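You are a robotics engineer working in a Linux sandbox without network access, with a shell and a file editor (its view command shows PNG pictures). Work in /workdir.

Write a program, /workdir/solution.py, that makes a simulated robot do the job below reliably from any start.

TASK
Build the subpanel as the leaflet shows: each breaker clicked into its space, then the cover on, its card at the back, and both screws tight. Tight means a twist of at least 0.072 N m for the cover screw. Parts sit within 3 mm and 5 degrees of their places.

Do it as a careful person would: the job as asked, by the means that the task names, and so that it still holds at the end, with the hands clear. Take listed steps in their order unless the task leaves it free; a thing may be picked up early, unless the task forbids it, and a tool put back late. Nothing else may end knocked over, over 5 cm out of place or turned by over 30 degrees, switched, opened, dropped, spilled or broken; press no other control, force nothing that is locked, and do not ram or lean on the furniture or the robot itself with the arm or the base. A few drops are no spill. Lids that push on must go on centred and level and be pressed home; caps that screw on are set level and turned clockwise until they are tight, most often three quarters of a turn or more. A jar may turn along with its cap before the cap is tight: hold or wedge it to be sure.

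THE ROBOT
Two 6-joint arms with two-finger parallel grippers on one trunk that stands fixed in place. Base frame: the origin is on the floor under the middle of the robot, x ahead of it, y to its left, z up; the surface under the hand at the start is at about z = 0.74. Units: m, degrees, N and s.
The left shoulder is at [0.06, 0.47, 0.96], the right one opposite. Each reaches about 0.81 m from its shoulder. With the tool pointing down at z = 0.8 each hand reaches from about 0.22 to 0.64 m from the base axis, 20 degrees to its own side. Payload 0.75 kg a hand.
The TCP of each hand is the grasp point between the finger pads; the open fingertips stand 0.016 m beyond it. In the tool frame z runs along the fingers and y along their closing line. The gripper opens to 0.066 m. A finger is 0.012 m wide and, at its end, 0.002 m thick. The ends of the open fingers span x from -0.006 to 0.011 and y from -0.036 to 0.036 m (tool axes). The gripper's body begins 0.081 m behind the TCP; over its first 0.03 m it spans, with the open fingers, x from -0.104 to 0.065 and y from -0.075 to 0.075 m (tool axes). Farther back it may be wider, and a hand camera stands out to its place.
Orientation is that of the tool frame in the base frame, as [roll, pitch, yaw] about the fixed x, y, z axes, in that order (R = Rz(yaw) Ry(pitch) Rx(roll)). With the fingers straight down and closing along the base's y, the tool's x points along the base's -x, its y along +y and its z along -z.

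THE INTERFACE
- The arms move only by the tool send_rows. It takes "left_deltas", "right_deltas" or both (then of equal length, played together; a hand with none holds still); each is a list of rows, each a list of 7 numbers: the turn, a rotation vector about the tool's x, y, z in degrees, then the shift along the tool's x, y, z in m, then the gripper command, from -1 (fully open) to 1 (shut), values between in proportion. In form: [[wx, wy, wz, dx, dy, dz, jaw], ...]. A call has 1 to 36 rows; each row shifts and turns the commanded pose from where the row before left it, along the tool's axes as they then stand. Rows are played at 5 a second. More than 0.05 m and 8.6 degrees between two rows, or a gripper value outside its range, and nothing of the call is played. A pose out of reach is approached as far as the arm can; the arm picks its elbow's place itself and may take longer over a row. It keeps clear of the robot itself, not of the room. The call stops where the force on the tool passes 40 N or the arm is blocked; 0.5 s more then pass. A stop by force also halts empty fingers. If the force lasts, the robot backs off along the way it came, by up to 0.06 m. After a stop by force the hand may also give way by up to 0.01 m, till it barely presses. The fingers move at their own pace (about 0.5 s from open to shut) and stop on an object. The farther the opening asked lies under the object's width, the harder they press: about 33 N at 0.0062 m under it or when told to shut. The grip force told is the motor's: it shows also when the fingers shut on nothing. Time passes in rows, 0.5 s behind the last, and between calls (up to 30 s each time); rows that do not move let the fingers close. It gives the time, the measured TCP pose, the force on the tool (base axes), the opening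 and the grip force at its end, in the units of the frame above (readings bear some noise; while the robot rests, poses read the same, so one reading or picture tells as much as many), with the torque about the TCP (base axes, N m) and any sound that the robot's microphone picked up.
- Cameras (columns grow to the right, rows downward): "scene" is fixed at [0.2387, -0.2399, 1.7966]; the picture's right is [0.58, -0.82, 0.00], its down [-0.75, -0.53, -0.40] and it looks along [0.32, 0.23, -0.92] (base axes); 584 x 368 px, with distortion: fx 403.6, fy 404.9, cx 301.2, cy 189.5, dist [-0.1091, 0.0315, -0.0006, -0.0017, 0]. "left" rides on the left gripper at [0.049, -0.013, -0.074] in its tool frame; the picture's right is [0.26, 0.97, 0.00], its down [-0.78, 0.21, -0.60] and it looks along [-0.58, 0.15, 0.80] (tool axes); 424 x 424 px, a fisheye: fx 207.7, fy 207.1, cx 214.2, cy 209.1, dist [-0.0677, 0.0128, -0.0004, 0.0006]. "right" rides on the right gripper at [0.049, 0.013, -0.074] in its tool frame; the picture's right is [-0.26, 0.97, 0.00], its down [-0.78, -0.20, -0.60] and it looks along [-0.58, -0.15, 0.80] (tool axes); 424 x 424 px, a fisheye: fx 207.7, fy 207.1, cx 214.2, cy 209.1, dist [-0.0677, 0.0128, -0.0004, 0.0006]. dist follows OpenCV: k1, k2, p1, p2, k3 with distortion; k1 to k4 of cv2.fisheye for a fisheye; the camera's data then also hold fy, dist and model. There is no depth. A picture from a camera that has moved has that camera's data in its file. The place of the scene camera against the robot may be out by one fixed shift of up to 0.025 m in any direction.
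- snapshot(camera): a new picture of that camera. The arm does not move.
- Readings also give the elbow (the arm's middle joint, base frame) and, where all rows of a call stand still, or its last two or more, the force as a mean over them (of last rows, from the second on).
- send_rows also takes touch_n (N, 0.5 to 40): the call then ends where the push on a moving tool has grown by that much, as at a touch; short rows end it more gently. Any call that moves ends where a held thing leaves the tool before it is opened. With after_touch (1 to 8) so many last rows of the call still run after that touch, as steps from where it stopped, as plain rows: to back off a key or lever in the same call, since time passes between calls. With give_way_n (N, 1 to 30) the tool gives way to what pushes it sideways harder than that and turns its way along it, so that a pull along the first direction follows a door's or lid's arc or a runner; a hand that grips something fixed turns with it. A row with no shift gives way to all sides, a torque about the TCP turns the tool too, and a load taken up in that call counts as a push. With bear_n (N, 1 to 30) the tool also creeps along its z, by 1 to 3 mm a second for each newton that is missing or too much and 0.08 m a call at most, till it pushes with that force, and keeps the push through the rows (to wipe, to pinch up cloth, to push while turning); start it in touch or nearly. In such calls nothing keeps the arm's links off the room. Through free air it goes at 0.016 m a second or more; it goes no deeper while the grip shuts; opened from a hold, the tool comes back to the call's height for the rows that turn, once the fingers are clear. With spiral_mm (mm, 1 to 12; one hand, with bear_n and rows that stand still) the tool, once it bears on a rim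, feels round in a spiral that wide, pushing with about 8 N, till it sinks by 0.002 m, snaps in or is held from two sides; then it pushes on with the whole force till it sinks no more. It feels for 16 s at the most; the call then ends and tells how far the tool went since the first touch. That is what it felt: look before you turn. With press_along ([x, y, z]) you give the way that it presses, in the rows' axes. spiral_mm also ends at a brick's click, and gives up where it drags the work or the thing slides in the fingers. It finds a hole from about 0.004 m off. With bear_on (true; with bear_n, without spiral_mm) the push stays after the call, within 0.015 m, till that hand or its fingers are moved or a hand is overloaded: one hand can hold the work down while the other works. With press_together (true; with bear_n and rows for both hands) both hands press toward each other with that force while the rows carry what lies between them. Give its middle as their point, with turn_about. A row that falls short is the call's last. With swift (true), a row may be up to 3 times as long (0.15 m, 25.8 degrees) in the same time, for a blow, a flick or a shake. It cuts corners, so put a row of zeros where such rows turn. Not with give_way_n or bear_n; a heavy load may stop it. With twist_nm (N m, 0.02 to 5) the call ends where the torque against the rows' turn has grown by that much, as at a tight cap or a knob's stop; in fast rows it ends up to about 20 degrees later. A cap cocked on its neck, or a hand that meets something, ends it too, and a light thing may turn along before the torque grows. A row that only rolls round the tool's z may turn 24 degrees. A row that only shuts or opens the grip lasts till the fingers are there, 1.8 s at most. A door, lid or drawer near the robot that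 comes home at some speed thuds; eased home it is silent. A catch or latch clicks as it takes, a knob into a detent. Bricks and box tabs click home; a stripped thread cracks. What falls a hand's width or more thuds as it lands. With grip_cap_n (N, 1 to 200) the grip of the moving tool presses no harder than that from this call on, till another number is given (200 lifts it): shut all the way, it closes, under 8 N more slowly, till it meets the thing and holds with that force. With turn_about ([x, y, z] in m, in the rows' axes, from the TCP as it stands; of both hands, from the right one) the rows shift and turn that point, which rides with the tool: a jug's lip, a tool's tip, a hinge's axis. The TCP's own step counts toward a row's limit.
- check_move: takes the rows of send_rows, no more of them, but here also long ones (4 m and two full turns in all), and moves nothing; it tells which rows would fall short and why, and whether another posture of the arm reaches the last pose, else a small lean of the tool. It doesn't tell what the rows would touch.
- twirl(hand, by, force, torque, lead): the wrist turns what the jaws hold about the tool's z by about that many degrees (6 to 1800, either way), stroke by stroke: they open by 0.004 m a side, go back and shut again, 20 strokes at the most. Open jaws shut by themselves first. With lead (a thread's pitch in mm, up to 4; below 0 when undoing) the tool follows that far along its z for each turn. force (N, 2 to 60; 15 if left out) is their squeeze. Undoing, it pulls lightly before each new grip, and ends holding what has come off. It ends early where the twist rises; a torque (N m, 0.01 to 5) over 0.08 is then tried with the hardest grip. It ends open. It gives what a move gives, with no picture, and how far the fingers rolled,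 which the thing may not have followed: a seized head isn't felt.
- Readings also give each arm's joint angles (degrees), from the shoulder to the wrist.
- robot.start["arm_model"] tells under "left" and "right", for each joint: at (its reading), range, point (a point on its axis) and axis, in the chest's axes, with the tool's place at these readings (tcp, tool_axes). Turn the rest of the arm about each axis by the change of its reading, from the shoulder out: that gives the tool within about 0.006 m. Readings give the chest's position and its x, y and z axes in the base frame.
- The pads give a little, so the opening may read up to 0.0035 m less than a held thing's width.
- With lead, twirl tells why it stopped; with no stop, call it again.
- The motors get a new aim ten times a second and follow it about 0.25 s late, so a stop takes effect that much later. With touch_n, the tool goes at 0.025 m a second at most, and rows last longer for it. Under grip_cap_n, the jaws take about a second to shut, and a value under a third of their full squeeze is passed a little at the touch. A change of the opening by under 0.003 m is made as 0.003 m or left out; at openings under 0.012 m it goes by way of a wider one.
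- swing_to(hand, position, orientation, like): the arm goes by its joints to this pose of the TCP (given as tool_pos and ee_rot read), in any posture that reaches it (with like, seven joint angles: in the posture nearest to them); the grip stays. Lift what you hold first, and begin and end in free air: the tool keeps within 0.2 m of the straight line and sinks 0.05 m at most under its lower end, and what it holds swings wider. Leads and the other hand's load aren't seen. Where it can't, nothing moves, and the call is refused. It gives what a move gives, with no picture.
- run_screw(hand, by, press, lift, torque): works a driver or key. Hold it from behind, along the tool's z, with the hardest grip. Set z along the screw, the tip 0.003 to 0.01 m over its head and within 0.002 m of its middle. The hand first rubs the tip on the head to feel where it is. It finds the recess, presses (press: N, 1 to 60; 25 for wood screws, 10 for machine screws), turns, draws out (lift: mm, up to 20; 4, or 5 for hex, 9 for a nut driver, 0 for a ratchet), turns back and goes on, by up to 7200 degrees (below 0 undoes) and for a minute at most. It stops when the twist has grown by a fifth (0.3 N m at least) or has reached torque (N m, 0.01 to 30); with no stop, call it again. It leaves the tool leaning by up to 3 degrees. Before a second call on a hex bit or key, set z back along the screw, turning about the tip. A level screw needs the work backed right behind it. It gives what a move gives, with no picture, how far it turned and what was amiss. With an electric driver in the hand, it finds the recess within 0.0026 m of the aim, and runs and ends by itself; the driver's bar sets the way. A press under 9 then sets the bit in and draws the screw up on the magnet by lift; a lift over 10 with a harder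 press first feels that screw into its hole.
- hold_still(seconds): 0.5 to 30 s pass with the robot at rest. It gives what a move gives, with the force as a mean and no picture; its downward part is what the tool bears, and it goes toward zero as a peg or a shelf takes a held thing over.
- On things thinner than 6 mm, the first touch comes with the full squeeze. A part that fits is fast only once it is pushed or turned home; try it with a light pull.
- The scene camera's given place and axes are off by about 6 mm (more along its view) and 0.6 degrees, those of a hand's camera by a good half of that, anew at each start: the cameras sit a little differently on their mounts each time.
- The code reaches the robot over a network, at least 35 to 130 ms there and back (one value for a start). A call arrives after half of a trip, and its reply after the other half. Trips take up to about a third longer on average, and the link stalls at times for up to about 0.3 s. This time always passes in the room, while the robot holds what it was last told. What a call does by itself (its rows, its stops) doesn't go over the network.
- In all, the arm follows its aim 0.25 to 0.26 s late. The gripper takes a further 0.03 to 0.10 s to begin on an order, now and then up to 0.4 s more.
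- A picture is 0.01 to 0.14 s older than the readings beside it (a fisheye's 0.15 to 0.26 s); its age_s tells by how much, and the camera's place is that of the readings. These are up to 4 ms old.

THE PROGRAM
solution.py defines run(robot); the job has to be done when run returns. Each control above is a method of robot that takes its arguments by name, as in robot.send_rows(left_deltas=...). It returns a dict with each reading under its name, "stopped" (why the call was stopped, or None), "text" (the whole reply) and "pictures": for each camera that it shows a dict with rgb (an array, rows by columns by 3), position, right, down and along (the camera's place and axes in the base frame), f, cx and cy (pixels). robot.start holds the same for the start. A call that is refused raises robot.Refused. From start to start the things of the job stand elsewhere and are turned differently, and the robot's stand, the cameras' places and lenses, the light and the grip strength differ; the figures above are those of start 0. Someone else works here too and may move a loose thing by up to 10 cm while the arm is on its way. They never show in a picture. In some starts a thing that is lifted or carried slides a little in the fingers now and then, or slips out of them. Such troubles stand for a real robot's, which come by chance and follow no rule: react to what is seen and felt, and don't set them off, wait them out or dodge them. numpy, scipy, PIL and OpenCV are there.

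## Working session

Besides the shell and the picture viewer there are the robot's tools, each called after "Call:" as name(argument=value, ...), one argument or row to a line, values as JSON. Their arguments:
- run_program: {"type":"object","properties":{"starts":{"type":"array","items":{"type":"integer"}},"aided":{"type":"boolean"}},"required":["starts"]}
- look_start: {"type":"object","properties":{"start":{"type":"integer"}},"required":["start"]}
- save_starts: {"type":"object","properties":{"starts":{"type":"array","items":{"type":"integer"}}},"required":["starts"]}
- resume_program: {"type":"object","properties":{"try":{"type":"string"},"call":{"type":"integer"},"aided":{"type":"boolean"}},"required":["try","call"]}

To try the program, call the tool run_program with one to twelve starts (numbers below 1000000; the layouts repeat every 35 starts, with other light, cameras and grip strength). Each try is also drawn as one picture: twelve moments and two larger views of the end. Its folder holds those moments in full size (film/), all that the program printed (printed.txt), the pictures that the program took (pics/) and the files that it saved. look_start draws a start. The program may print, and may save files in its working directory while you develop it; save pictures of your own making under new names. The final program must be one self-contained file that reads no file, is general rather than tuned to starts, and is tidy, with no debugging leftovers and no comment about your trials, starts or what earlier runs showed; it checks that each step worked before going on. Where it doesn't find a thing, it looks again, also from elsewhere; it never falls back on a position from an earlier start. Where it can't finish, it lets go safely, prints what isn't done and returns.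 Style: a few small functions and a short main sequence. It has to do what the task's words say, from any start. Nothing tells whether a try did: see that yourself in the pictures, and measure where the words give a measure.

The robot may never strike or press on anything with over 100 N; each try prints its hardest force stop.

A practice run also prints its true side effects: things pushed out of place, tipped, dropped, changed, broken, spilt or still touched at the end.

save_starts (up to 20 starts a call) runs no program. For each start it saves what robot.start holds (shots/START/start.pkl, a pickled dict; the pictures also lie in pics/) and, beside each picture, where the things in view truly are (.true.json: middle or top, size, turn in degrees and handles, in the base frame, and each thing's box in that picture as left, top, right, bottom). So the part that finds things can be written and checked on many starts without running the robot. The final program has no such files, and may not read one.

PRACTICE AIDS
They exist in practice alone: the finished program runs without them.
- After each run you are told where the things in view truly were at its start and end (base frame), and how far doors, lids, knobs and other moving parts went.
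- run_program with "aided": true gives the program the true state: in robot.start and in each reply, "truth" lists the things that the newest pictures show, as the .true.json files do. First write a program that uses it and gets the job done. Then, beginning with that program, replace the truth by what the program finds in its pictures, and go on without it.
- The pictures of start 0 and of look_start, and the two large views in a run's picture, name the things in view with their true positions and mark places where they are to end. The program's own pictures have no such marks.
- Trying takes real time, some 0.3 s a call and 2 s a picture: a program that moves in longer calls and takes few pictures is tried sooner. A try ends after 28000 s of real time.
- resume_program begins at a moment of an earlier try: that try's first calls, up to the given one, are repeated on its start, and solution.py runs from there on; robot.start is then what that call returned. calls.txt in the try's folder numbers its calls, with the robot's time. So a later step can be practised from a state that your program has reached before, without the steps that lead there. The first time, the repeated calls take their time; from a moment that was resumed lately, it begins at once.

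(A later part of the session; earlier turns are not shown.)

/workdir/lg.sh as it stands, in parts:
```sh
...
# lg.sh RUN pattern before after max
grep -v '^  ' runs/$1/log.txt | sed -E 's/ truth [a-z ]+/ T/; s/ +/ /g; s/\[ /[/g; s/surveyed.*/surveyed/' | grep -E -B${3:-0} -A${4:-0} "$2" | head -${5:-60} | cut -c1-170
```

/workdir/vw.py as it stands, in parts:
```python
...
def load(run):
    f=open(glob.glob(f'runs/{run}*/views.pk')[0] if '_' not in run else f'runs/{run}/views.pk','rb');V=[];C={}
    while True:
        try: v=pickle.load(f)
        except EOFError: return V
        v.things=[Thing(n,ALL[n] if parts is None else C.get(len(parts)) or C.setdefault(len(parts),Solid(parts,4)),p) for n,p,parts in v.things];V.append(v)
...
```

Call:
run_program(
  starts=[2,9,12,19,21,5,10,14],
  aided=true,
)

```text
start 2: the program ran to its end; ended at 1860 s after 910 calls; force stops 0; side effects: none; picture: runs/035_start2/film.png
truly, at the start (base frame, m): panel cover middle [0.721, 0.273, 0.756], turned 86.0 degrees; double breaker middle [0.625, -0.319, 0.765], turned -59.0 degrees; single breaker middle [0.419, 0.079, 0.752], turned 177.0 degrees; single breaker middle [0.505, -0.304, 0.782], turned -60.0 degrees; single breaker middle [0.449, 0.179, 0.752], turned -95.0 degrees; single breaker middle [0.404, -0.274, 0.782], turned -64.0 degrees; single breaker middle [0.403, 0.308, 0.752], turned 115.0 degrees; single breaker middle [0.515, -0.456, 0.752], turned -91.0 degrees; panel screwdriver middle [0.403, -0.123, 0.755], turned -91.0 degrees; subpanel box middle [0.57, -0.1, 0.777], turned -90.0 degrees; cover screw holder middle [0.6, -0.43, 0.749], turned -90.0 degrees; leaflet middle [0.824, -0.161, 0.873], turned -100.0 degrees
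truly, at the end (base frame, m): panel cover middle [0.721, 0.273, 0.756], turned 86.0 degrees; double breaker middle [0.333, -0.021, 0.794], turned -95.0 degrees; single breaker middle [0.532, 0.312, 0.782], turned 101.0 degrees; single breaker middle [0.327, -0.084, 0.794], turned -95.0 degrees; single breaker middle [0.325, -0.109, 0.794], turned -96.0 degrees; single breaker middle [0.329, -0.058, 0.794], turned -95.0 degrees; single breaker middle [0.455, -0.049, 0.752], turned 106.0 degrees; single breaker middle [0.323, -0.134, 0.794], turned -95.0 degrees; cover screw middle [0.648, -0.517, 0.743], turned -61.0 degrees; cover screw holder middle [0.6, -0.43, 0.749], turned -90.0 degrees; cable staple box middle [0.87, -0.62, 0.755], turned -98.0 degrees; panel screwdriver middle [0.266, -0.579, 0.755], turned 133.0 degrees; leaflet middle [0.824, -0.161, 0.873], turned -100.0 degrees
setback: the green is not where it was
setback: the right arm was stopped on its way
setback: the right arm was stopped on its way
setback: no blue breaker can be taken
setback: no blue breaker can be taken
setback: no blue breaker can be taken
EXC Setback('no blue breaker can be taken')
calls 910 t 1860 cpu 124

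start 9: the program ran to its end; ended at 3096 s after 1523 calls; force stops 0; side effects: none; picture: runs/035_start9/film.png
truly, at the start (base frame, m): panel cover middle [0.72, 0.277, 0.756], turned 103.0 degrees; double breaker middle [0.613, -0.316, 0.765], turned 175.0 degrees; single breaker middle [0.465, 0.123, 0.752], turned 179.0 degrees; single breaker middle [0.307, -0.146, 0.752], turned 20.0 degrees; single breaker middle [0.552, 0.222, 0.782], turned -81.0 degrees; single breaker middle [0.317, -0.344, 0.752], turned 9.0 degrees; single breaker middle [0.357, 0.271, 0.752], turned 122.0 degrees; single breaker middle [0.364, -0.507, 0.752], turned -15.0 degrees; cover screw middle [0.503, -0.297, 0.743], turned -96.0 degrees; panel screwdriver middle [0.403, -0.065, 0.755], turned -94.0 degrees; subpanel box middle [0.57, -0.1, 0.777], turned -90.0 degrees
truly, at the end (base frame, m): panel cover middle [0.327, -0.084, 0.821], turned -93.0 degrees; double breaker middle [0.331, -0.007, 0.794], turned -93.0 degrees; single breaker middle [0.322, -0.172, 0.794], turned -93.0 degrees; single breaker middle [0.328, -0.071, 0.794], turned -93.0 degrees; single breaker middle [0.326, -0.096, 0.794], turned -93.0 degrees; single breaker middle [0.329, -0.045, 0.794], turned -93.0 degrees; single breaker middle [0.323, -0.147, 0.794], turned -93.0 degrees; single breaker middle [0.325, -0.122, 0.794], turned -93.0 degrees; cover screw middle [0.334, 0.038, 0.814], turned -97.0 degrees; cover screw middle [0.32, -0.205, 0.809], turned 164.0 degrees; subpanel box middle [0.327, -0.083, 0.777], turned -93.0 degrees; cover screw holder middle [0.6, -0.43, 0.749], turned -90.0 degrees; panel screwdriver middle [0.272, -0.575, 0.755], turned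 133.0 degrees
setback: the left arm was stopped on its way
setback: the screw does not get tight
setback: the screw is not in its hole
setback: the screw is not in its hole
setback: the screw is not in its hole
EXC Setback('the screw is not in its hole')
calls 1523 t 3096 cpu 173

start 12: the program ran to its end; ended at 2134 s after 1141 calls; force stops 0; side effects: none; picture: runs/035_start12/film.png
truly, at the start (base frame, m): panel cover middle [0.628, 0.336, 0.756], turned 170.0 degrees; double breaker middle [0.649, -0.295, 0.765], turned 90.0 degrees; single breaker middle [0.397, 0.133, 0.782], turned -120.0 degrees; single breaker middle [0.298, -0.157, 0.752], turned -137.0 degrees; single breaker middle [0.28, 0.065, 0.752], turned 170.0 degrees; single breaker middle [0.46, -0.329, 0.752], turned -121.0 degrees; single breaker middle [0.604, 0.173, 0.782], turned 103.0 degrees; single breaker middle [0.412, -0.486, 0.752], turned -144.0 degrees; panel screwdriver middle [0.414, -0.086, 0.755], turned -103.0 degrees; subpanel box middle [0.57, -0.05, 0.777], turned -90.0 degrees
truly, at the end (base frame, m): panel cover middle [0.325, -0.088, 0.821], turned -93.0 degrees; double breaker middle [0.328, -0.012, 0.794], turned -94.0 degrees; single breaker middle [0.319, -0.177, 0.794], turned -93.0 degrees; single breaker middle [0.325, -0.075, 0.794], turned -93.0 degrees; single breaker middle [0.323, -0.1, 0.794], turned -94.0 degrees; single breaker middle [0.322, -0.126, 0.794], turned -94.0 degrees; single breaker middle [0.32, -0.151, 0.794], turned -94.0 degrees; single breaker middle [0.326, -0.05, 0.794], turned -94.0 degrees; cover screw middle [0.722, -0.39, 0.743], turned -59.0 degrees; cover screw holder middle [0.6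, -0.38, 0.749], turned -90.0 degrees; cable staple box middle [0.87, -0.57, 0.755], turned -98.0 degrees; leaflet middle [0.831, -0.097, 0.873], turned -90.0 degrees
setback: the right arm was stopped on its way
setback: no screw can be taken
setback: no screw can be taken
setback: no screw can be taken
setback: no screw can be taken
EXC Setback('no screw can be taken')
calls 1141 t 2134 cpu 142

start 19: the program ran to its end; ended at 2193 s after 1132 calls; force stops 0; side effects: none; picture: runs/035_start19/film.png
truly, at the start (base frame, m): panel cover middle [0.613, 0.196, 0.756], turned -65.0 degrees; double breaker middle [0.662, -0.371, 0.765], turned 144.0 degrees; single breaker middle [0.349, -0.021, 0.752], turned -89.0 degrees; single breaker middle [0.46, -0.342, 0.752], turned -92.0 degrees; single breaker middle [0.384, 0.082, 0.752], turned 115.0 degrees; single breaker middle [0.492, -0.416, 0.782], turned -90.0 degrees; single breaker middle [0.386, 0.217, 0.752], turned 179.0 degrees; single breaker middle [0.479, -0.529, 0.752], turned -151.0 degrees; cover screw middle [0.622, -0.48, 0.76], turned -121.0 degrees; panel screwdriver middle [0.435, -0.147, 0.755], turned -89.0 degrees; subpanel box middle [0.57, -0.15, 0.777], turned -90.0 degrees
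truly, at the end (base frame, m): panel cover middle [0.317, -0.097, 0.821], turned -93.0 degrees; double breaker middle [0.322, -0.02, 0.794], turned -94.0 degrees; single breaker middle [0.315, -0.134, 0.794], turned -93.0 degrees; single breaker middle [0.318, -0.084, 0.794], turned -94.0 degrees; single breaker middle [0.317, -0.109, 0.794], turned -94.0 degrees; single breaker middle [0.32, -0.058, 0.794], turned -94.0 degrees; single breaker middle [0.314, -0.16, 0.794], turned -93.0 degrees; single breaker middle [0.313, -0.185, 0.794], turned -93.0 degrees; cover screw middle [0.622, -0.48, 0.76], turned -121.0 degrees; cover screw holder middle [0.611, -0.498, 0.749], turned -121.0 degrees; cable staple box middle [0.87, -0.67, 0.755], turned -98.0 degrees; leaflet middle [0.855, -0.207, 0.873], turned -89.0 degrees; panel screwdriver middle [0.274, -0.572, 0.755], turned 135.0 degrees
setback: the right arm was stopped on its way
setback: the left arm was stopped on its way
setback: no screw can be taken
setback: no screw can be taken
setback: no screw can be taken
setback: no screw can be taken
EXC Setback('no screw can be taken')
calls 1132 t 2192 cpu 143

start 21: the program ran to its end; ended at 1783 s after 937 calls; force stops 0; side effects: none; picture: runs/035_start21/film.png
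truly, at the start (base frame, m): panel cover middle [0.684, 0.367, 0.756], turned -3.0 degrees; double breaker middle [0.688, -0.289, 0.765], turned 31.0 degrees; single breaker middle [0.538, 0.173, 0.752], turned -148.0 degrees; single breaker middle [0.564, -0.252, 0.752], turned -77.0 degrees; single breaker middle [0.387, 0.145, 0.752], turned -156.0 degrees; single breaker middle [0.381, -0.313, 0.752], turned -153.0 degrees; single breaker middle [0.377, 0.392, 0.752], turned 0.0 degrees; single breaker middle [0.443, -0.482, 0.752], turned 154.0 degrees; panel screwdriver middle [0.399, -0.047, 0.755], turned -92.0 degrees; subpanel box middle [0.57, -0.05, 0.777], turned -90.0 degrees
truly, at the end (base frame, m): panel cover middle [0.324, -0.075, 0.821], turned -85.0 degrees; double breaker middle [0.317, 0.0, 0.794], turned -85.0 degrees; single breaker middle [0.332, -0.164, 0.794], turned -85.0 degrees; single breaker middle [0.323, -0.063, 0.794], turned -85.0 degrees; single breaker middle [0.325, -0.088, 0.794], turned -85.0 degrees; single breaker middle [0.321, -0.038, 0.794], turned -85.0 degrees; single breaker middle [0.33, -0.139, 0.794], turned -85.0 degrees; single breaker middle [0.327, -0.114, 0.794], turned -85.0 degrees; cover screw middle [0.552, -0.365, 0.76], turned -82.0 degrees; cover screw holder middle [0.555, -0.385, 0.749], turned -82.0 degrees; panel screwdriver middle [0.277, -0.57, 0.755], turned 132.0 degrees; cable staple box middle [0.87, -0.57, 0.755], turned -98.0 degrees; subpanel box middle [0.324, -0.076, 0.777], turned -85.0 degrees; leaflet middle [0.858, -0.079, 0.873], turned -87.0 degrees
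setback: no screw can be taken
setback: no screw can be taken
setback: no screw can be taken
setback: no screw can be taken
EXC Setback('no screw can be taken')
calls 937 t 1783 cpu 115

start 5: the program ran to its end; ended at 2082 s after 1088 calls; force stops 0; side effects: none; picture: runs/035_start5/film.png
truly, at the start (base frame, m): panel cover middle [0.702, 0.285, 0.756], turned -89.0 degrees; double breaker middle [0.648, -0.27, 0.765], turned -49.0 degrees; single breaker middle [0.343, 0.03, 0.752], turned -104.0 degrees; single breaker middle [0.549, -0.226, 0.752], turned -85.0 degrees; single breaker middle [0.533, 0.19, 0.752], turned -68.0 degrees; single breaker middle [0.327, -0.242, 0.752], turned -122.0 degrees; single breaker middle [0.341, 0.327, 0.752], turned -124.0 degrees; single breaker middle [0.394, -0.374, 0.752], turned -22.0 degrees; cover screw middle [0.478, -0.481, 0.743], turned -78.0 degrees; panel screwdriver middle [0.438, -0.062, 0.755], turned -83.0 degrees; subpanel box middle [0.57, -0.05, 0.777], turned -90.0 degrees
truly, at the end (base frame, m): panel cover middle [0.322, -0.083, 0.821], turned -93.0 degrees; double breaker middle [0.325, -0.007, 0.794], turned -93.0 degrees; single breaker middle [0.317, -0.172, 0.794], turned -93.0 degrees; single breaker middle [0.322, -0.071, 0.794], turned -93.0 degrees; single breaker middle [0.321, -0.096, 0.794], turned -93.0 degrees; single breaker middle [0.324, -0.045, 0.794], turned -93.0 degrees; single breaker middle [0.319, -0.147, 0.794], turned -93.0 degrees; single breaker middle [0.32, -0.122, 0.794], turned -93.0 degrees; cover screw middle [0.691, -0.363, 0.743], turned 135.0 degrees; cover screw holder middle [0.6, -0.38, 0.749], turned -90.0 degrees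; cable staple box middle [0.87, -0.57, 0.755], turned -98.0 degrees; leaflet middle [0.834, -0.101, 0.873], turned -86.0 degrees
setback: the yellow is not where it was
setback: no screw can be taken
setback: no screw can be taken
setback: no screw can be taken
setback: no screw can be taken
EXC Setback('no screw can be taken')
calls 1088 t 2082 cpu 140

start 10: the program ran to its end; ended at 2863 s after 1430 calls; force stops 1, the hardest at 40 N; side effects: none; picture: runs/035_start10/film.png
truly, at the start (base frame, m): panel cover middle [0.653, 0.235, 0.756], turned -93.0 degrees; double breaker middle [0.657, -0.304, 0.765], turned -128.0 degrees; single breaker middle [0.495, 0.086, 0.752], turned 102.0 degrees; single breaker middle [0.535, -0.326, 0.752], turned 114.0 degrees; single breaker middle [0.385, 0.149, 0.752], turned 20.0 degrees; single breaker middle [0.389, -0.309, 0.752], turned 24.0 degrees; single breaker middle [0.462, 0.334, 0.752], turned 73.0 degrees; single breaker middle [0.397, -0.52, 0.752], turned -75.0 degrees; cover screw middle [0.476, -0.471, 0.743], turned -149.0 degrees; cover screw middle [0.568, -0.511, 0.743], turned -7.0 degrees; panel screwdriver middle [0.398, -0.133, 0.755], turned -106.0 degrees; subpanel box middle [0.57, -0.1, 0.777], turned -90.0 degrees
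truly, at the end (base frame, m): panel cover middle [0.323, -0.078, 0.821], turned -92.0 degrees; double breaker middle [0.325, -0.002, 0.794], turned -92.0 degrees; single breaker middle [0.32, -0.167, 0.794], turned -92.0 degrees; single breaker middle [0.323, -0.065, 0.794], turned -92.0 degrees; single breaker middle [0.322, -0.091, 0.794], turned -92.0 degrees; single breaker middle [0.322, -0.116, 0.794], turned -92.0 degrees; single breaker middle [0.321, -0.141, 0.794], turned -92.0 degrees; single breaker middle [0.324, -0.04, 0.794], turned -92.0 degrees; cover screw middle [0.319, -0.2, 0.809], turned -12.0 degrees; cover screw middle [0.326, 0.044, 0.809], turned -59.0 degrees; subpanel box middle [0.323, -0.078, 0.777], turned -92.0 degrees; panel screwdriver middle [0.274, -0.574, 0.755], turned 133.0 degrees; cover screw holder middle [0.6, -0.43, 0.749], turned -90.0 degrees
setback: the screw is not in its hole
setback: the screw is not in its hole
setback: the screw is not in its hole
setback: the screw is not in its hole
setback: the screw is not in its hole
EXC Setback('the screw is not in its hole')
calls 1430 t 2863 cpu 147

start 14: the program ran to its end; ended at 4170 s after 2184 calls; force stops 1, the hardest at 40 N; side effects: none; picture: runs/035_start14/film.png
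truly, at the start (base frame, m): panel cover middle [0.728, 0.271, 0.756], turned 120.0 degrees; double breaker middle [0.613, -0.309, 0.765], turned -10.0 degrees; single breaker middle [0.524, 0.134, 0.752], turned 161.0 degrees; single breaker middle [0.424, -0.26, 0.752], turned -22.0 degrees; single breaker middle [0.388, 0.065, 0.782], turned -51.0 degrees; single breaker middle [0.463, -0.369, 0.752], turned -173.0 degrees; single breaker middle [0.499, 0.286, 0.752], turned -89.0 degrees; single breaker middle [0.381, -0.515, 0.752], turned 98.0 degrees; cover screw middle [0.534, -0.433, 0.743], turned 148.0 degrees; cover screw middle [0.571, -0.392, 0.743], turned -75.0 degrees; panel screwdriver middle [0.433, -0.091, 0.755], turned -58.0 degrees; subpanel box middle [0.62, -0.1, 0.777], turned -90.0 degrees
truly, at the end (base frame, m): panel cover middle [0.328, -0.067, 0.821], turned -91.0 degrees; double breaker middle [0.33, 0.008, 0.794], turned -91.0 degrees; single breaker middle [0.327, -0.157, 0.794], turned -91.0 degrees; single breaker middle [0.329, -0.055, 0.794], turned -91.0 degrees; single breaker middle [0.329, -0.03, 0.794], turned -91.0 degrees; cover screw middle [0.33, 0.054, 0.809], turned -9.0 degrees; cover screw middle [0.327, -0.19, 0.809], turned -179.0 degrees; subpanel box middle [0.329, -0.068, 0.777], turned -91.0 degrees; panel screwdriver middle [0.283, -0.57, 0.755], turned 121.0 degrees; cover screw holder middle [0.65, -0.43, 0.749], turned -90.0 degrees
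setback: the screw is not in the fingers
setback: the screw is not where it was
setback: the screw does not get tight
setback: the screw is not in its hole
setback: the screw is not in its hole
setback: the screw is not in its hole
setback: the screw is not in its hole
setback: the screw is not in its hole
setback: the screw is not in its hole
EXC Setback('the screw is not in its hole')
calls 2184 t 4170 cpu 262
```

```bash
cd /workdir; for s in 9 10 14; do echo "== $s"; grep -E "stroke|SETBACK|CHECKPOINT (in|ti|co)|facing" runs/035_start$s/log.txt | sed -E 's/ +/ /g; s/\[ /[/g; s/ [0-9]+s\]/]/; s/stopped in row ([0-9]) \((left|right) hand\)/r\1/; s/; the commanded.*//; s/np.float64//g' | cut -c1-190 | head -42; done
```

```text
== 9
[244] SETBACK the left arm was stopped on its way
[979] CHECKPOINT cover
[1021] facing (-0.002, (-2.624006675332616), 210) [39.5517 42.765 76.8133 8.3017 102.5622 12.4266]
[1038] CHECKPOINT in-1
[1077] facing (-0.002, (28.63318532238449), 150) [46.628 58.5347 46.3069 42.1508 86.1898 72.1041]
[1097] CHECKPOINT in1
[1108] stroke [0.3 0.2 1.4] [-0. 0.4 1.5] 0.0078 240 False [0.4 -0.3 1.8] 0.0078 31.4 0.01 0.07 
[1117] stroke [0.6 -0. 1.1] [0.5 0.1 1.3] 0.008 240 False [0.2 0.4 1.3] 0.008 32.0 0.03 -0.01 
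[1126] stroke [-0.2 0.1 -1. ] [-0.1 0.3 -1. ] 0.0078 240 False [0.5 -0.5 -1.7] 0.0078 32.0 0.0 0.04 
[1136] stroke [-0.4 -0.2 -1.5] [-0.2 0.4 -1.6] 0.0078 239 False [1.1 -0.6 -2.2] 0.0078 31.9 0.02 0.03 
[1144] stroke [-0.1 -0.1 1.2] [-0.4 0.3 1.3] 0.0073 240 False [0.5 -0.7 1. ] 0.0073 32.2 -0.01 0.03 
[1150] stroke [0.1 -0.3 -1.5] [0.3 0.2 -1.5] 0.0078 240 False [0.6 0.1 -2.1] 0.0078 31.8 -0.03 -0.02 
[1160] stroke [0.5 0.5 -1.5] [0.5 0.4 -1.5] 0.008 240 False [0.2 0.6 -2.3] 0.008 32.2 0.01 -0.02 
[1169] stroke [0.8 1.1 -0.2] [0.8 0.7 -0.2] 0.0076 239 False [0.5 1. -0.7] 0.0073 31.8 0.0 0.08 
[1178] stroke [0.5 -0.2 0.4] [0.8 0. 0.7] 0.0076 190 True [0.4 -0.9 1.9] 0.0 22.3 -0.03 -0.02 stopped in row 24 (right hand): the held thing left the tool
[1187] stroke [0.2 1. -1. ] [0.5 0.2 -0.9] 0.0076 215 True [1.6 -0.8 -0.8] 0.0073 32.5 0.03 -0.03 stopped in row 28 (right hand): the torque grew by the amount asked
[1195] stroke [-2.2 -0.5 -2.1] [-2.3 0.2 -2. ] 0.008 33 True [-2.2 2.4 -1.1] 0.0076 32.2 0.01 -0.05 r6: the torque grew by the amount asked
[1203] stroke [-0.6 -0.7 -1.8] [-0.5 -0.2 -1.6] 0.0078 156 True [-4.5 -1.7 -1.3] 0.0 22.0 0.01 0.05 stopped in row 20 (right hand): the held thing left the tool
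[1212] stroke [-2.2 -0.1 -2.4] [-2.5 0.2 -2.3] 0.0078 34 True [-2.3 2.6 -2.4] 0.008 32.0 -0.02 -0.01 r6: the torque grew by the amount asked
[1220] stroke [-1.1 -0.9 -1.9] [-0.9 -0. -1.7] 0.0076 163 True [0.1 -0.5 -0.7] 0.0073 32.0 -0.02 -0.07 stopped in row 22 (right hand): the torque grew by the amount asked
[1228] stroke [-1.6 -1.1 -2.5] [-1.8 -0.8 -2.6] 0.008 37 True [-1.8 1.6 -1.6] 0.0073 31.9 0.04 -0.05 r6: the torque grew by the amount asked
[1237] stroke [-0.2 -1.2 -2.2] [-0.4 0.3 -1.8] 0.0078 36 True [-0.2 0.5 -1.4] 0.0076 32.2 -0.04 -0.02 r6: the torque grew by the amount asked
[1241] SETBACK the screw does not get tight
[1330] SETBACK the screw is not in its hole
[1417] stroke [-0. -0.7 -0.2] [-0. 0.1 -0.4] 0.0078 124 True [-0.8 -1. -1.2] 0.0076 32.3 -0.01 -0.06 stopped in row 17 (right hand): the torque grew by the amount asked
[1425] SETBACK the screw is not in its hole
[1516] stroke [-0.3 0.4 -1.5] [-0.3 0.4 -1.6] 0.0078 36 True [-0.6 1.5 -1.2] 0.0071 32.3 0.0 -0.03 r6: the torque grew by the amount asked
[1523] SETBACK the screw is not in its hole
 turned = stroke(arm, over(0))
 File "/workdir/S.py", line 1819, in stroke
== 10
[694] CHECKPOINT cover
[705] facing (-0.002, (-4.970461536327463), 205) [39.9671 42.4252 78.3836 7.2573 100.9692 11.9734]
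[721] CHECKPOINT in-1
[730] facing ((-0.0010593107988576492), (23.96146768129858), 150) [48.1743 58.8323 46.2979 38.1252 85.6522 70.2444]
[747] CHECKPOINT in1
[756] stroke [-0. 0.2 0.3] [-0.2 -0.6 -0.1] 0.0076 240 False [1.6 -2. -0.9] 0.0076 33.3 -0.04 -0.05 
[764] stroke [0.4 0.6 -0.5] [0.1 -0.6 -0.8] 0.0079 240 False [0.8 -2. -1. ] 0.0076 33.1 0.02 0.03 
[770] stroke [0.2 0.1 -0. ] [-0.1 -0.4 0.1] 0.0079 240 False [0.9 -1.5 -0.5] 0.0079 32.8 0.06 0.01 
[778] stroke [0.7 0.2 -0.4] [0.3 -1.6 -0.6] 0.0079 240 False [0.7 -2.4 -0.7] 0.0079 32.8 0.03 0.02 
[784] stroke [0.1 0.5 -0.4] [0.2 -0.9 -0.3] 0.0079 240 False [1.3 -2.1 -1. ] 0.0079 33.0 0.01 0.0 
[790] stroke [0.4 0. -0.2] [0.1 -1. -0.4] 0.0079 240 False [0.8 -2.2 -0.7] 0.0079 33.4 0.02 0.08 
[798] stroke [0.7 -0.3 0.9] [0.3 -0.5 1.1] 0.0073 239 True [0.6 1.3 2.9] 0.0 25.7 0.03 0.0 stopped in row 30 (right hand): the held thing left the tool
[807] stroke [-0.1 -1.5 -2.8] [0.3 -1.2 -2.8] 0.0079 239 False [0.5 -1.5 -2.5] 0.0079 32.8 0.01 0.07 
[816] stroke [-1.5 -1. -2.2] [-1.7 -0.4 -1.9] 0.0079 240 False [-0.4 -3.3 -1.8] 0.0073 33.5 0.03 0.0 
[826] stroke [0.3 -0.1 2. ] [0. -1.5 1.5] 0.0076 115 True [1.2 -1. 0.6] 0.0073 32.7 -0.05 -0.01 stopped in row 16 (right hand): the torque grew by the amount asked
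[831] stroke [0.1 0.1 1. ] [-0.4 -1.4 0.3] 0.0073 86 True [0.7 0. 0.3] 0.0073 33.1 0.02 -0.05 stopped in row 12 (right hand): the torque grew by the amount asked
[839] stroke [-0.5 -0.2 0.2] [-0.8 -1.1 0.2] 0.0073 119 True [1. -1. 0.2] 0.0073 32.8 0.06 -0.04 stopped in row 16 (right hand): the torque grew by the amount asked
[845] stroke [-0.1 -0.2 0.4] [0.2 -1.3 0.2] 0.0073 114 True [0.9 -1.2 0. ] 0.0076 33.0 0.02 -0.05 stopped in row 16 (right hand): the torque grew by the amount asked
[853] SETBACK the screw is not in its hole
[946] stroke [0.2 -0.6 -0.5] [0.1 -1.6 -0.3] 0.0073 64 True [0.4 -1.3 0.3] 0.0073 32.8 0.0 -0.02 stopped in row 10 (right hand): the torque grew by the amount asked
[952] stroke [0.4 -0.2 -1.3] [0.3 -0.8 -1.2] 0.0076 202 True [3.2 -2.8 -0.2] 0.0076 32.4 0.01 -0.04 stopped in row 27 (right hand): the torque grew by the amount asked
[960] stroke [0. -1.3 -1.5] [-0. -1.2 -1.4] 0.0076 43 True [-1.5 1.7 -1.4] 0.0079 33.2 -0.04 -0.04 r7: the torque grew by the amount asked
[969] stroke [0.6 0.9 -0.5] [0.7 -0.8 -0.7] 0.0076 31 True [0.4 -0.3 -0.7] 0.0073 33.4 0.02 -0.06 r5: the torque grew by the amount asked
[974] stroke [0.1 -0.5 -1.6] [-0.1 -0.8 -1.6] 0.0076 136 True [-0.7 -2.9 2.2] 0.0 23.4 0.08 0.03 stopped in row 18 (right hand): the held thing left the tool
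[979] stroke [0.2 -0.6 -1.3] [0.5 2. -1.3] 0.0079 22 True [0.1 3.3 -1.5] 0.0076 33.3 -0.05 -0.06 r4: the torque grew by the amount asked
[988] stroke [0.5 0.8 1.9] [0.5 -1.2 0.8] 0.0079 35 True [-0.4 -1. 0.5] 0.0076 33.3 -0.01 -0.02 r7: the torque grew by the amount asked
[996] stroke [0.9 0.1 1.1] [0.7 -0.9 0.7] 0.0079 35 True [0.7 -0.9 0.4] 0.0076 33.3 0.03 -0.07 r6: the torque grew by the amount asked
[1000] CHECKPOINT tight-1
[1016] stroke [-1.4 1.2 -2. ] [-0.4 0.9 -2.1] 0.0079 239 False [-2.2 -0.3 -2.5] 0.0079 32.9 0.02 0.09 
[1024] stroke [-0.5 0.1 0.5] [-0.8 0.2 0.5] 0.0079 239 False [-2. -0.8 -0.2] 0.0079 33.3 0.02 0.02 
[1031] stroke [-0.4 -0.5 1.5] [-0.9 -0.1 1.3] 0.0079 240 False [-1.2 -0.4 0.4] 0.0079 32.5 0.0 0.01 
[1039] stroke [-0.2 -0.3 -0.2] [0.5 -0.9 -0.3] 0.0079 239 False [0. -1.3 -0.8] 0.0079 33.2 0.04 -0.01 
[1048] stroke [-0.9 -0.1 0.1] [-0.3 -0.4 0.1] 0.0079 240 False [-0.8 -0.8 -0.3] 0.0079 32.8 0.0 0.02 
[1057] stroke [-0.5 0.5 -0.6] [-0. 0.5 -0.7] 0.0079 239 False [-1.3 -0.7 -1.3] 0.0079 33.0 0.01 0.06 
[1067] stroke [-1.5 2. -2.1] [-0.3 1.7 -2.1] 0.0079 239 False [-3. -0.2 -2.1] 0.0079 33.4 0.01 0.04 
[1076] SETBACK the screw is not in its hole
[1168] stroke [0.3 0.1 1. ] [1. -0.1 0.9] 0.0073 239 False [-0.7 -1.5 0.6] 0.0073 32.7 -0.05 0.01 
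[1175] stroke [-0.1 0.7 -0.4] [0.3 0.5 -0.4] 0.0073 240 False [-1.8 -0.7 -1. ] 0.0073 32.9 0.05 0.02 
[1184] stroke [0.5 -0.4 -1.2] [0.1 -0.2 -1.3] 0.0076 144 True [-0.3 -1.4 -1.4] 0.0073 33.3 0.0 -0.05 stopped in row 19 (left hand): the torque grew by the amount asked
[1193] SETBACK the screw is not in its hole
[1285] stroke [0.3 -0.5 -0.5] [0.7 -0.8 -0.5] 0.0073 5 True [0.6 -0.9 -0.6] 0.0073 33.3 -0.02 -0.05 r3: the torque grew by the amount asked
[1293] stroke [-0.2 1.1 0.3] [0.7 0.9 0.3] 0.0076 153 True [-0.3 0.2 -0.2] 0.0076 33.5 0.03 -0.06 stopped in row 20 (left hand): the torque grew by the amount asked
== 14
[976] CHECKPOINT cover
[1011] SETBACK the screw is not in the fingers
[1113] SETBACK the screw is not where it was
[1221] facing (-0.002, (-0.005065097495922544), 205) [38.1642 42.4106 78.43 12.7568 99.0374 17.4722]
[1246] CHECKPOINT in-1
[1282] facing ((-0.0007756224450456567), (25.189746946753473), 125) [45.972 47.7265 68.266 48.8771 65.1823 92.338 ]
[1301] CHECKPOINT in1
[1312] stroke [0.7 0.1 -0.4] [0.7 -1.1 -0.9] 0.0077 240 False [0.7 -1.5 -1.5] 0.0077 30.1 0.04 0.02 
[1321] stroke [0. 0. 0.2] [-0.5 -1.3 -0.1] 0.0077 240 False [0.5 -2.6 0. ] 0.0077 30.0 0.03 0.05 
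[1329] stroke [-0.5 0.6 -0.4] [-0.5 -1. -0.7] 0.0079 240 False [0.3 -2.4 -1.3] 0.0077 30.4 0.07 0.01 
[1338] stroke [-0.5 0.6 -1.3] [-0.6 -0.2 -1.1] 0.0077 239 False [0.8 -3.1 -1.4] 0.0077 29.6 0.02 0.0 
[1346] stroke [-0.4 -0.4 -0.4] [-0.4 -1.1 -0.5] 0.0077 240 False [0.2 -1.7 -0.7] 0.0077 29.6 0.0 0.01 
[1352] stroke [0.3 0.7 1.3] [0.2 -0.6 1.2] 0.0074 240 False [0.7 -1. 1.1] 0.0074 30.0 -0.01 0.02 
[1362] stroke [0.7 0.6 1.9] [0.1 -0.2 1.9] 0.0074 36 True [-1.3 1.6 3.1] 0.0 20.7 0.02 -0.03 r5: the held thing left the tool
[1370] stroke [0.1 -0.7 -1.6] [0.6 0.2 -1.6] 0.0079 240 False [1.6 -1.4 -1.5] 0.0079 29.9 -0.03 0.0 
[1376] stroke [0.1 0.3 -1.7] [-0. -0.2 -1.8] 0.0079 240 False [1.3 -1.7 -2.1] 0.0079 30.1 -0.02 -0.02 
[1384] stroke [0.3 0.6 -0.4] [0. -0.9 -0.7] 0.0074 240 False [1. -2.4 -0.9] 0.0074 29.8 0.0 0.13 
[1391] stroke [0.3 0.1 -0.3] [0.1 -1.1 -0.1] 0.0074 141 True [2.7 -0.5 1.5] 0.0072 30.1 0.06 -0.16 stopped in row 19 (right hand): the torque grew by the amount asked
[1399] stroke [-1.8 -0.4 -2.2] [-1.7 -0.8 -2.1] 0.0079 120 True [0.9 -1.2 -1.4] 0.0074 30.0 -0.01 0.0 stopped in row 17 (right hand): the torque grew by the amount asked
[1408] stroke [-1.5 0. -0.9] [-1.6 -0.3 -0.8] 0.0077 29 True [-1.2 1.6 -0.7] 0.0077 29.9 0.0 -0.04 r5: the torque grew by the amount asked
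[1416] stroke [-0.3 -2.1 -2.2] [-0.2 -0.6 -2.3] 0.0079 31 True [1.7 -1.3 -1.9] 0.0079 30.1 -0.04 -0.07 r6: the torque grew by the amount asked
[1424] stroke [-0.2 1.3 0.6] [-0.1 -0.1 0.2] 0.0074 240 False [1.6 -0. -0.2] 0.0074 30.0 -0.01 0.07 
[1433] stroke [0. 0.7 0. ] [-0.1 0. -0.5] 0.0074 200 True [-0. 0.9 -1.9] 0.0077 29.6 -0.04 -0.05 stopped in row 27 (right hand): the torque grew by the amount asked
[1437] SETBACK the screw does not get tight
[1525] stroke [-0.6 -0. -1.2] [-0.7 -0.9 -1.3] 0.0074 18 True [-0.5 -0.2 -1.2] 0.0074 30.1 -0.07 -0.04 r3: the torque grew by the amount asked
[1533] SETBACK the screw is not in its hole
[1621] stroke [0.1 0.8 0. ] [-0.1 -1. -0.4] 0.0074 151 True [1.4 -1.6 -1. ] 0.0074 30.0 -0.05 0.0 stopped in row 21 (right hand): the torque grew by the amount asked
[1629] stroke [2.4 -1.4 -0.3] [2.4 -2. -0.5] 0.0074 130 True [-2.4 -4.8 -1.1] 0.0036 30.2 0.01 -0.03 stopped in row 17 (right hand): the torque grew by the amount asked
[1637] SETBACK the screw is not in its hole
[1726] stroke [-0.8 0.1 0.2] [-1.3 -0.8 -0.1] 0.0074 25 True [-1.6 1. -0.1] 0.0072 29.8 0.0 -0.05 r4: the torque grew by the amount asked
[1734] stroke [0.6 -0.5 -0.9] [0.6 -0.8 -0.7] 0.0074 23 True [0.2 -0. -0.4] 0.0077 30.5 0.0 -0.02 r4: the torque grew by the amount asked
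[1742] stroke [0.9 -1. -1.8] [0.3 -1. -1.9] 0.0079 38 True [-0.7 1. -1.6] 0.0079 29.6 -0.07 -0.05 r6: the torque grew by the amount asked
[1746] CHECKPOINT tight-1
[1763] stroke [0.2 0.1 0.6] [1. -0.4 0.5] 0.0079 240 False [1.1 -0.2 -0.1] 0.0079 30.4 0.0 0.02 
[1772] stroke [-1.6 1.3 -2. ] [-0.2 0.6 -1.7] 0.0077 240 False [-1.1 -0. -2.6] 0.0077 29.7 0.0 0.0 
[1781] stroke [1.1 1.1 1.2] [0.2 0.9 0.8] 0.0077 240 False [-1.4 -0.2 0.4] 0.0077 29.8 0.0 0.05 
[1791] stroke [0.6 -0.9 0.3] [1. -1.4 0.5] 0.0079 239 False [2.9 0.3 0.2] 0.0079 29.7 0.02 0.03 
[1800] stroke [0.7 0.2 -0.7] [1. -0.1 -0.5] 0.0077 240 False [1.2 0.1 -1.1] 0.0079 29.9 -0.01 0.06 
[1808] stroke [0.1 -0.6 -0.1] [0.6 -0.8 0.3] 0.0072 240 False [0.4 0.3 0.4] 0.0074 30.3 0.0 -0.01 
[1818] stroke [0.2 0.6 -0.7] [1. 0.3 -0.3] 0.0074 240 False [0.9 0.2 -0.7] 0.0074 30.3 0.01 0.02 
[1824] stroke [0. -0.5 -0.7] [0.1 -0.6 -0.3] 0.0077 240 False [1.1 0.6 -0.7] 0.0077 29.6 0.0 -0.01 
[1832] SETBACK the screw is not in its hole
```

```bash
cd /workdir && export OMP_NUM_THREADS=1; python3 - <<'E'
from vw import *
V=load('035_start10')
v=[v for v in V if 'tight' in v.tag][0]
print([t for t in v.truth if 'screw' in t['name']][0])
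import json;print([t for t in json.load(open(glob.glob('shots/10/pics/*scene.true.json')[0])) if 'driver' in t['name']] if isinstance(json.load(open(glob.glob('shots/10/pics/*scene.true.json')[0])),list) else json.load(open(glob.glob('shots/10/pics/*scene.true.json')[0])).keys())
E
ls v | head -30
```

```text
{'name': 'cover screw', 'centre': [0.32, -0.203, 0.809], 'size': [0.009, 0.009, 0.022], 'yaw': -15.0, 'tilt': 0, 'foot_top_z': [0.798, 0.82]}
dict_keys(['time_s', 'things'])
a.png
b.png
boxfit.pkl
found0.pkl
found1.pkl
found10.pkl
found11.pkl
found12.pkl
found13.pkl
found14.pkl
found15.pkl
found16.pkl
found17.pkl
found18.pkl
found19.pkl
found2.pkl
found20.pkl
found21.pkl
found22.pkl
found23.pkl
found3.pkl
found4.pkl
found5.pkl
found6.pkl
found7.pkl
found8.pkl
found9.pkl
gt0.pkl
gt1.pkl
gt10.pkl
```

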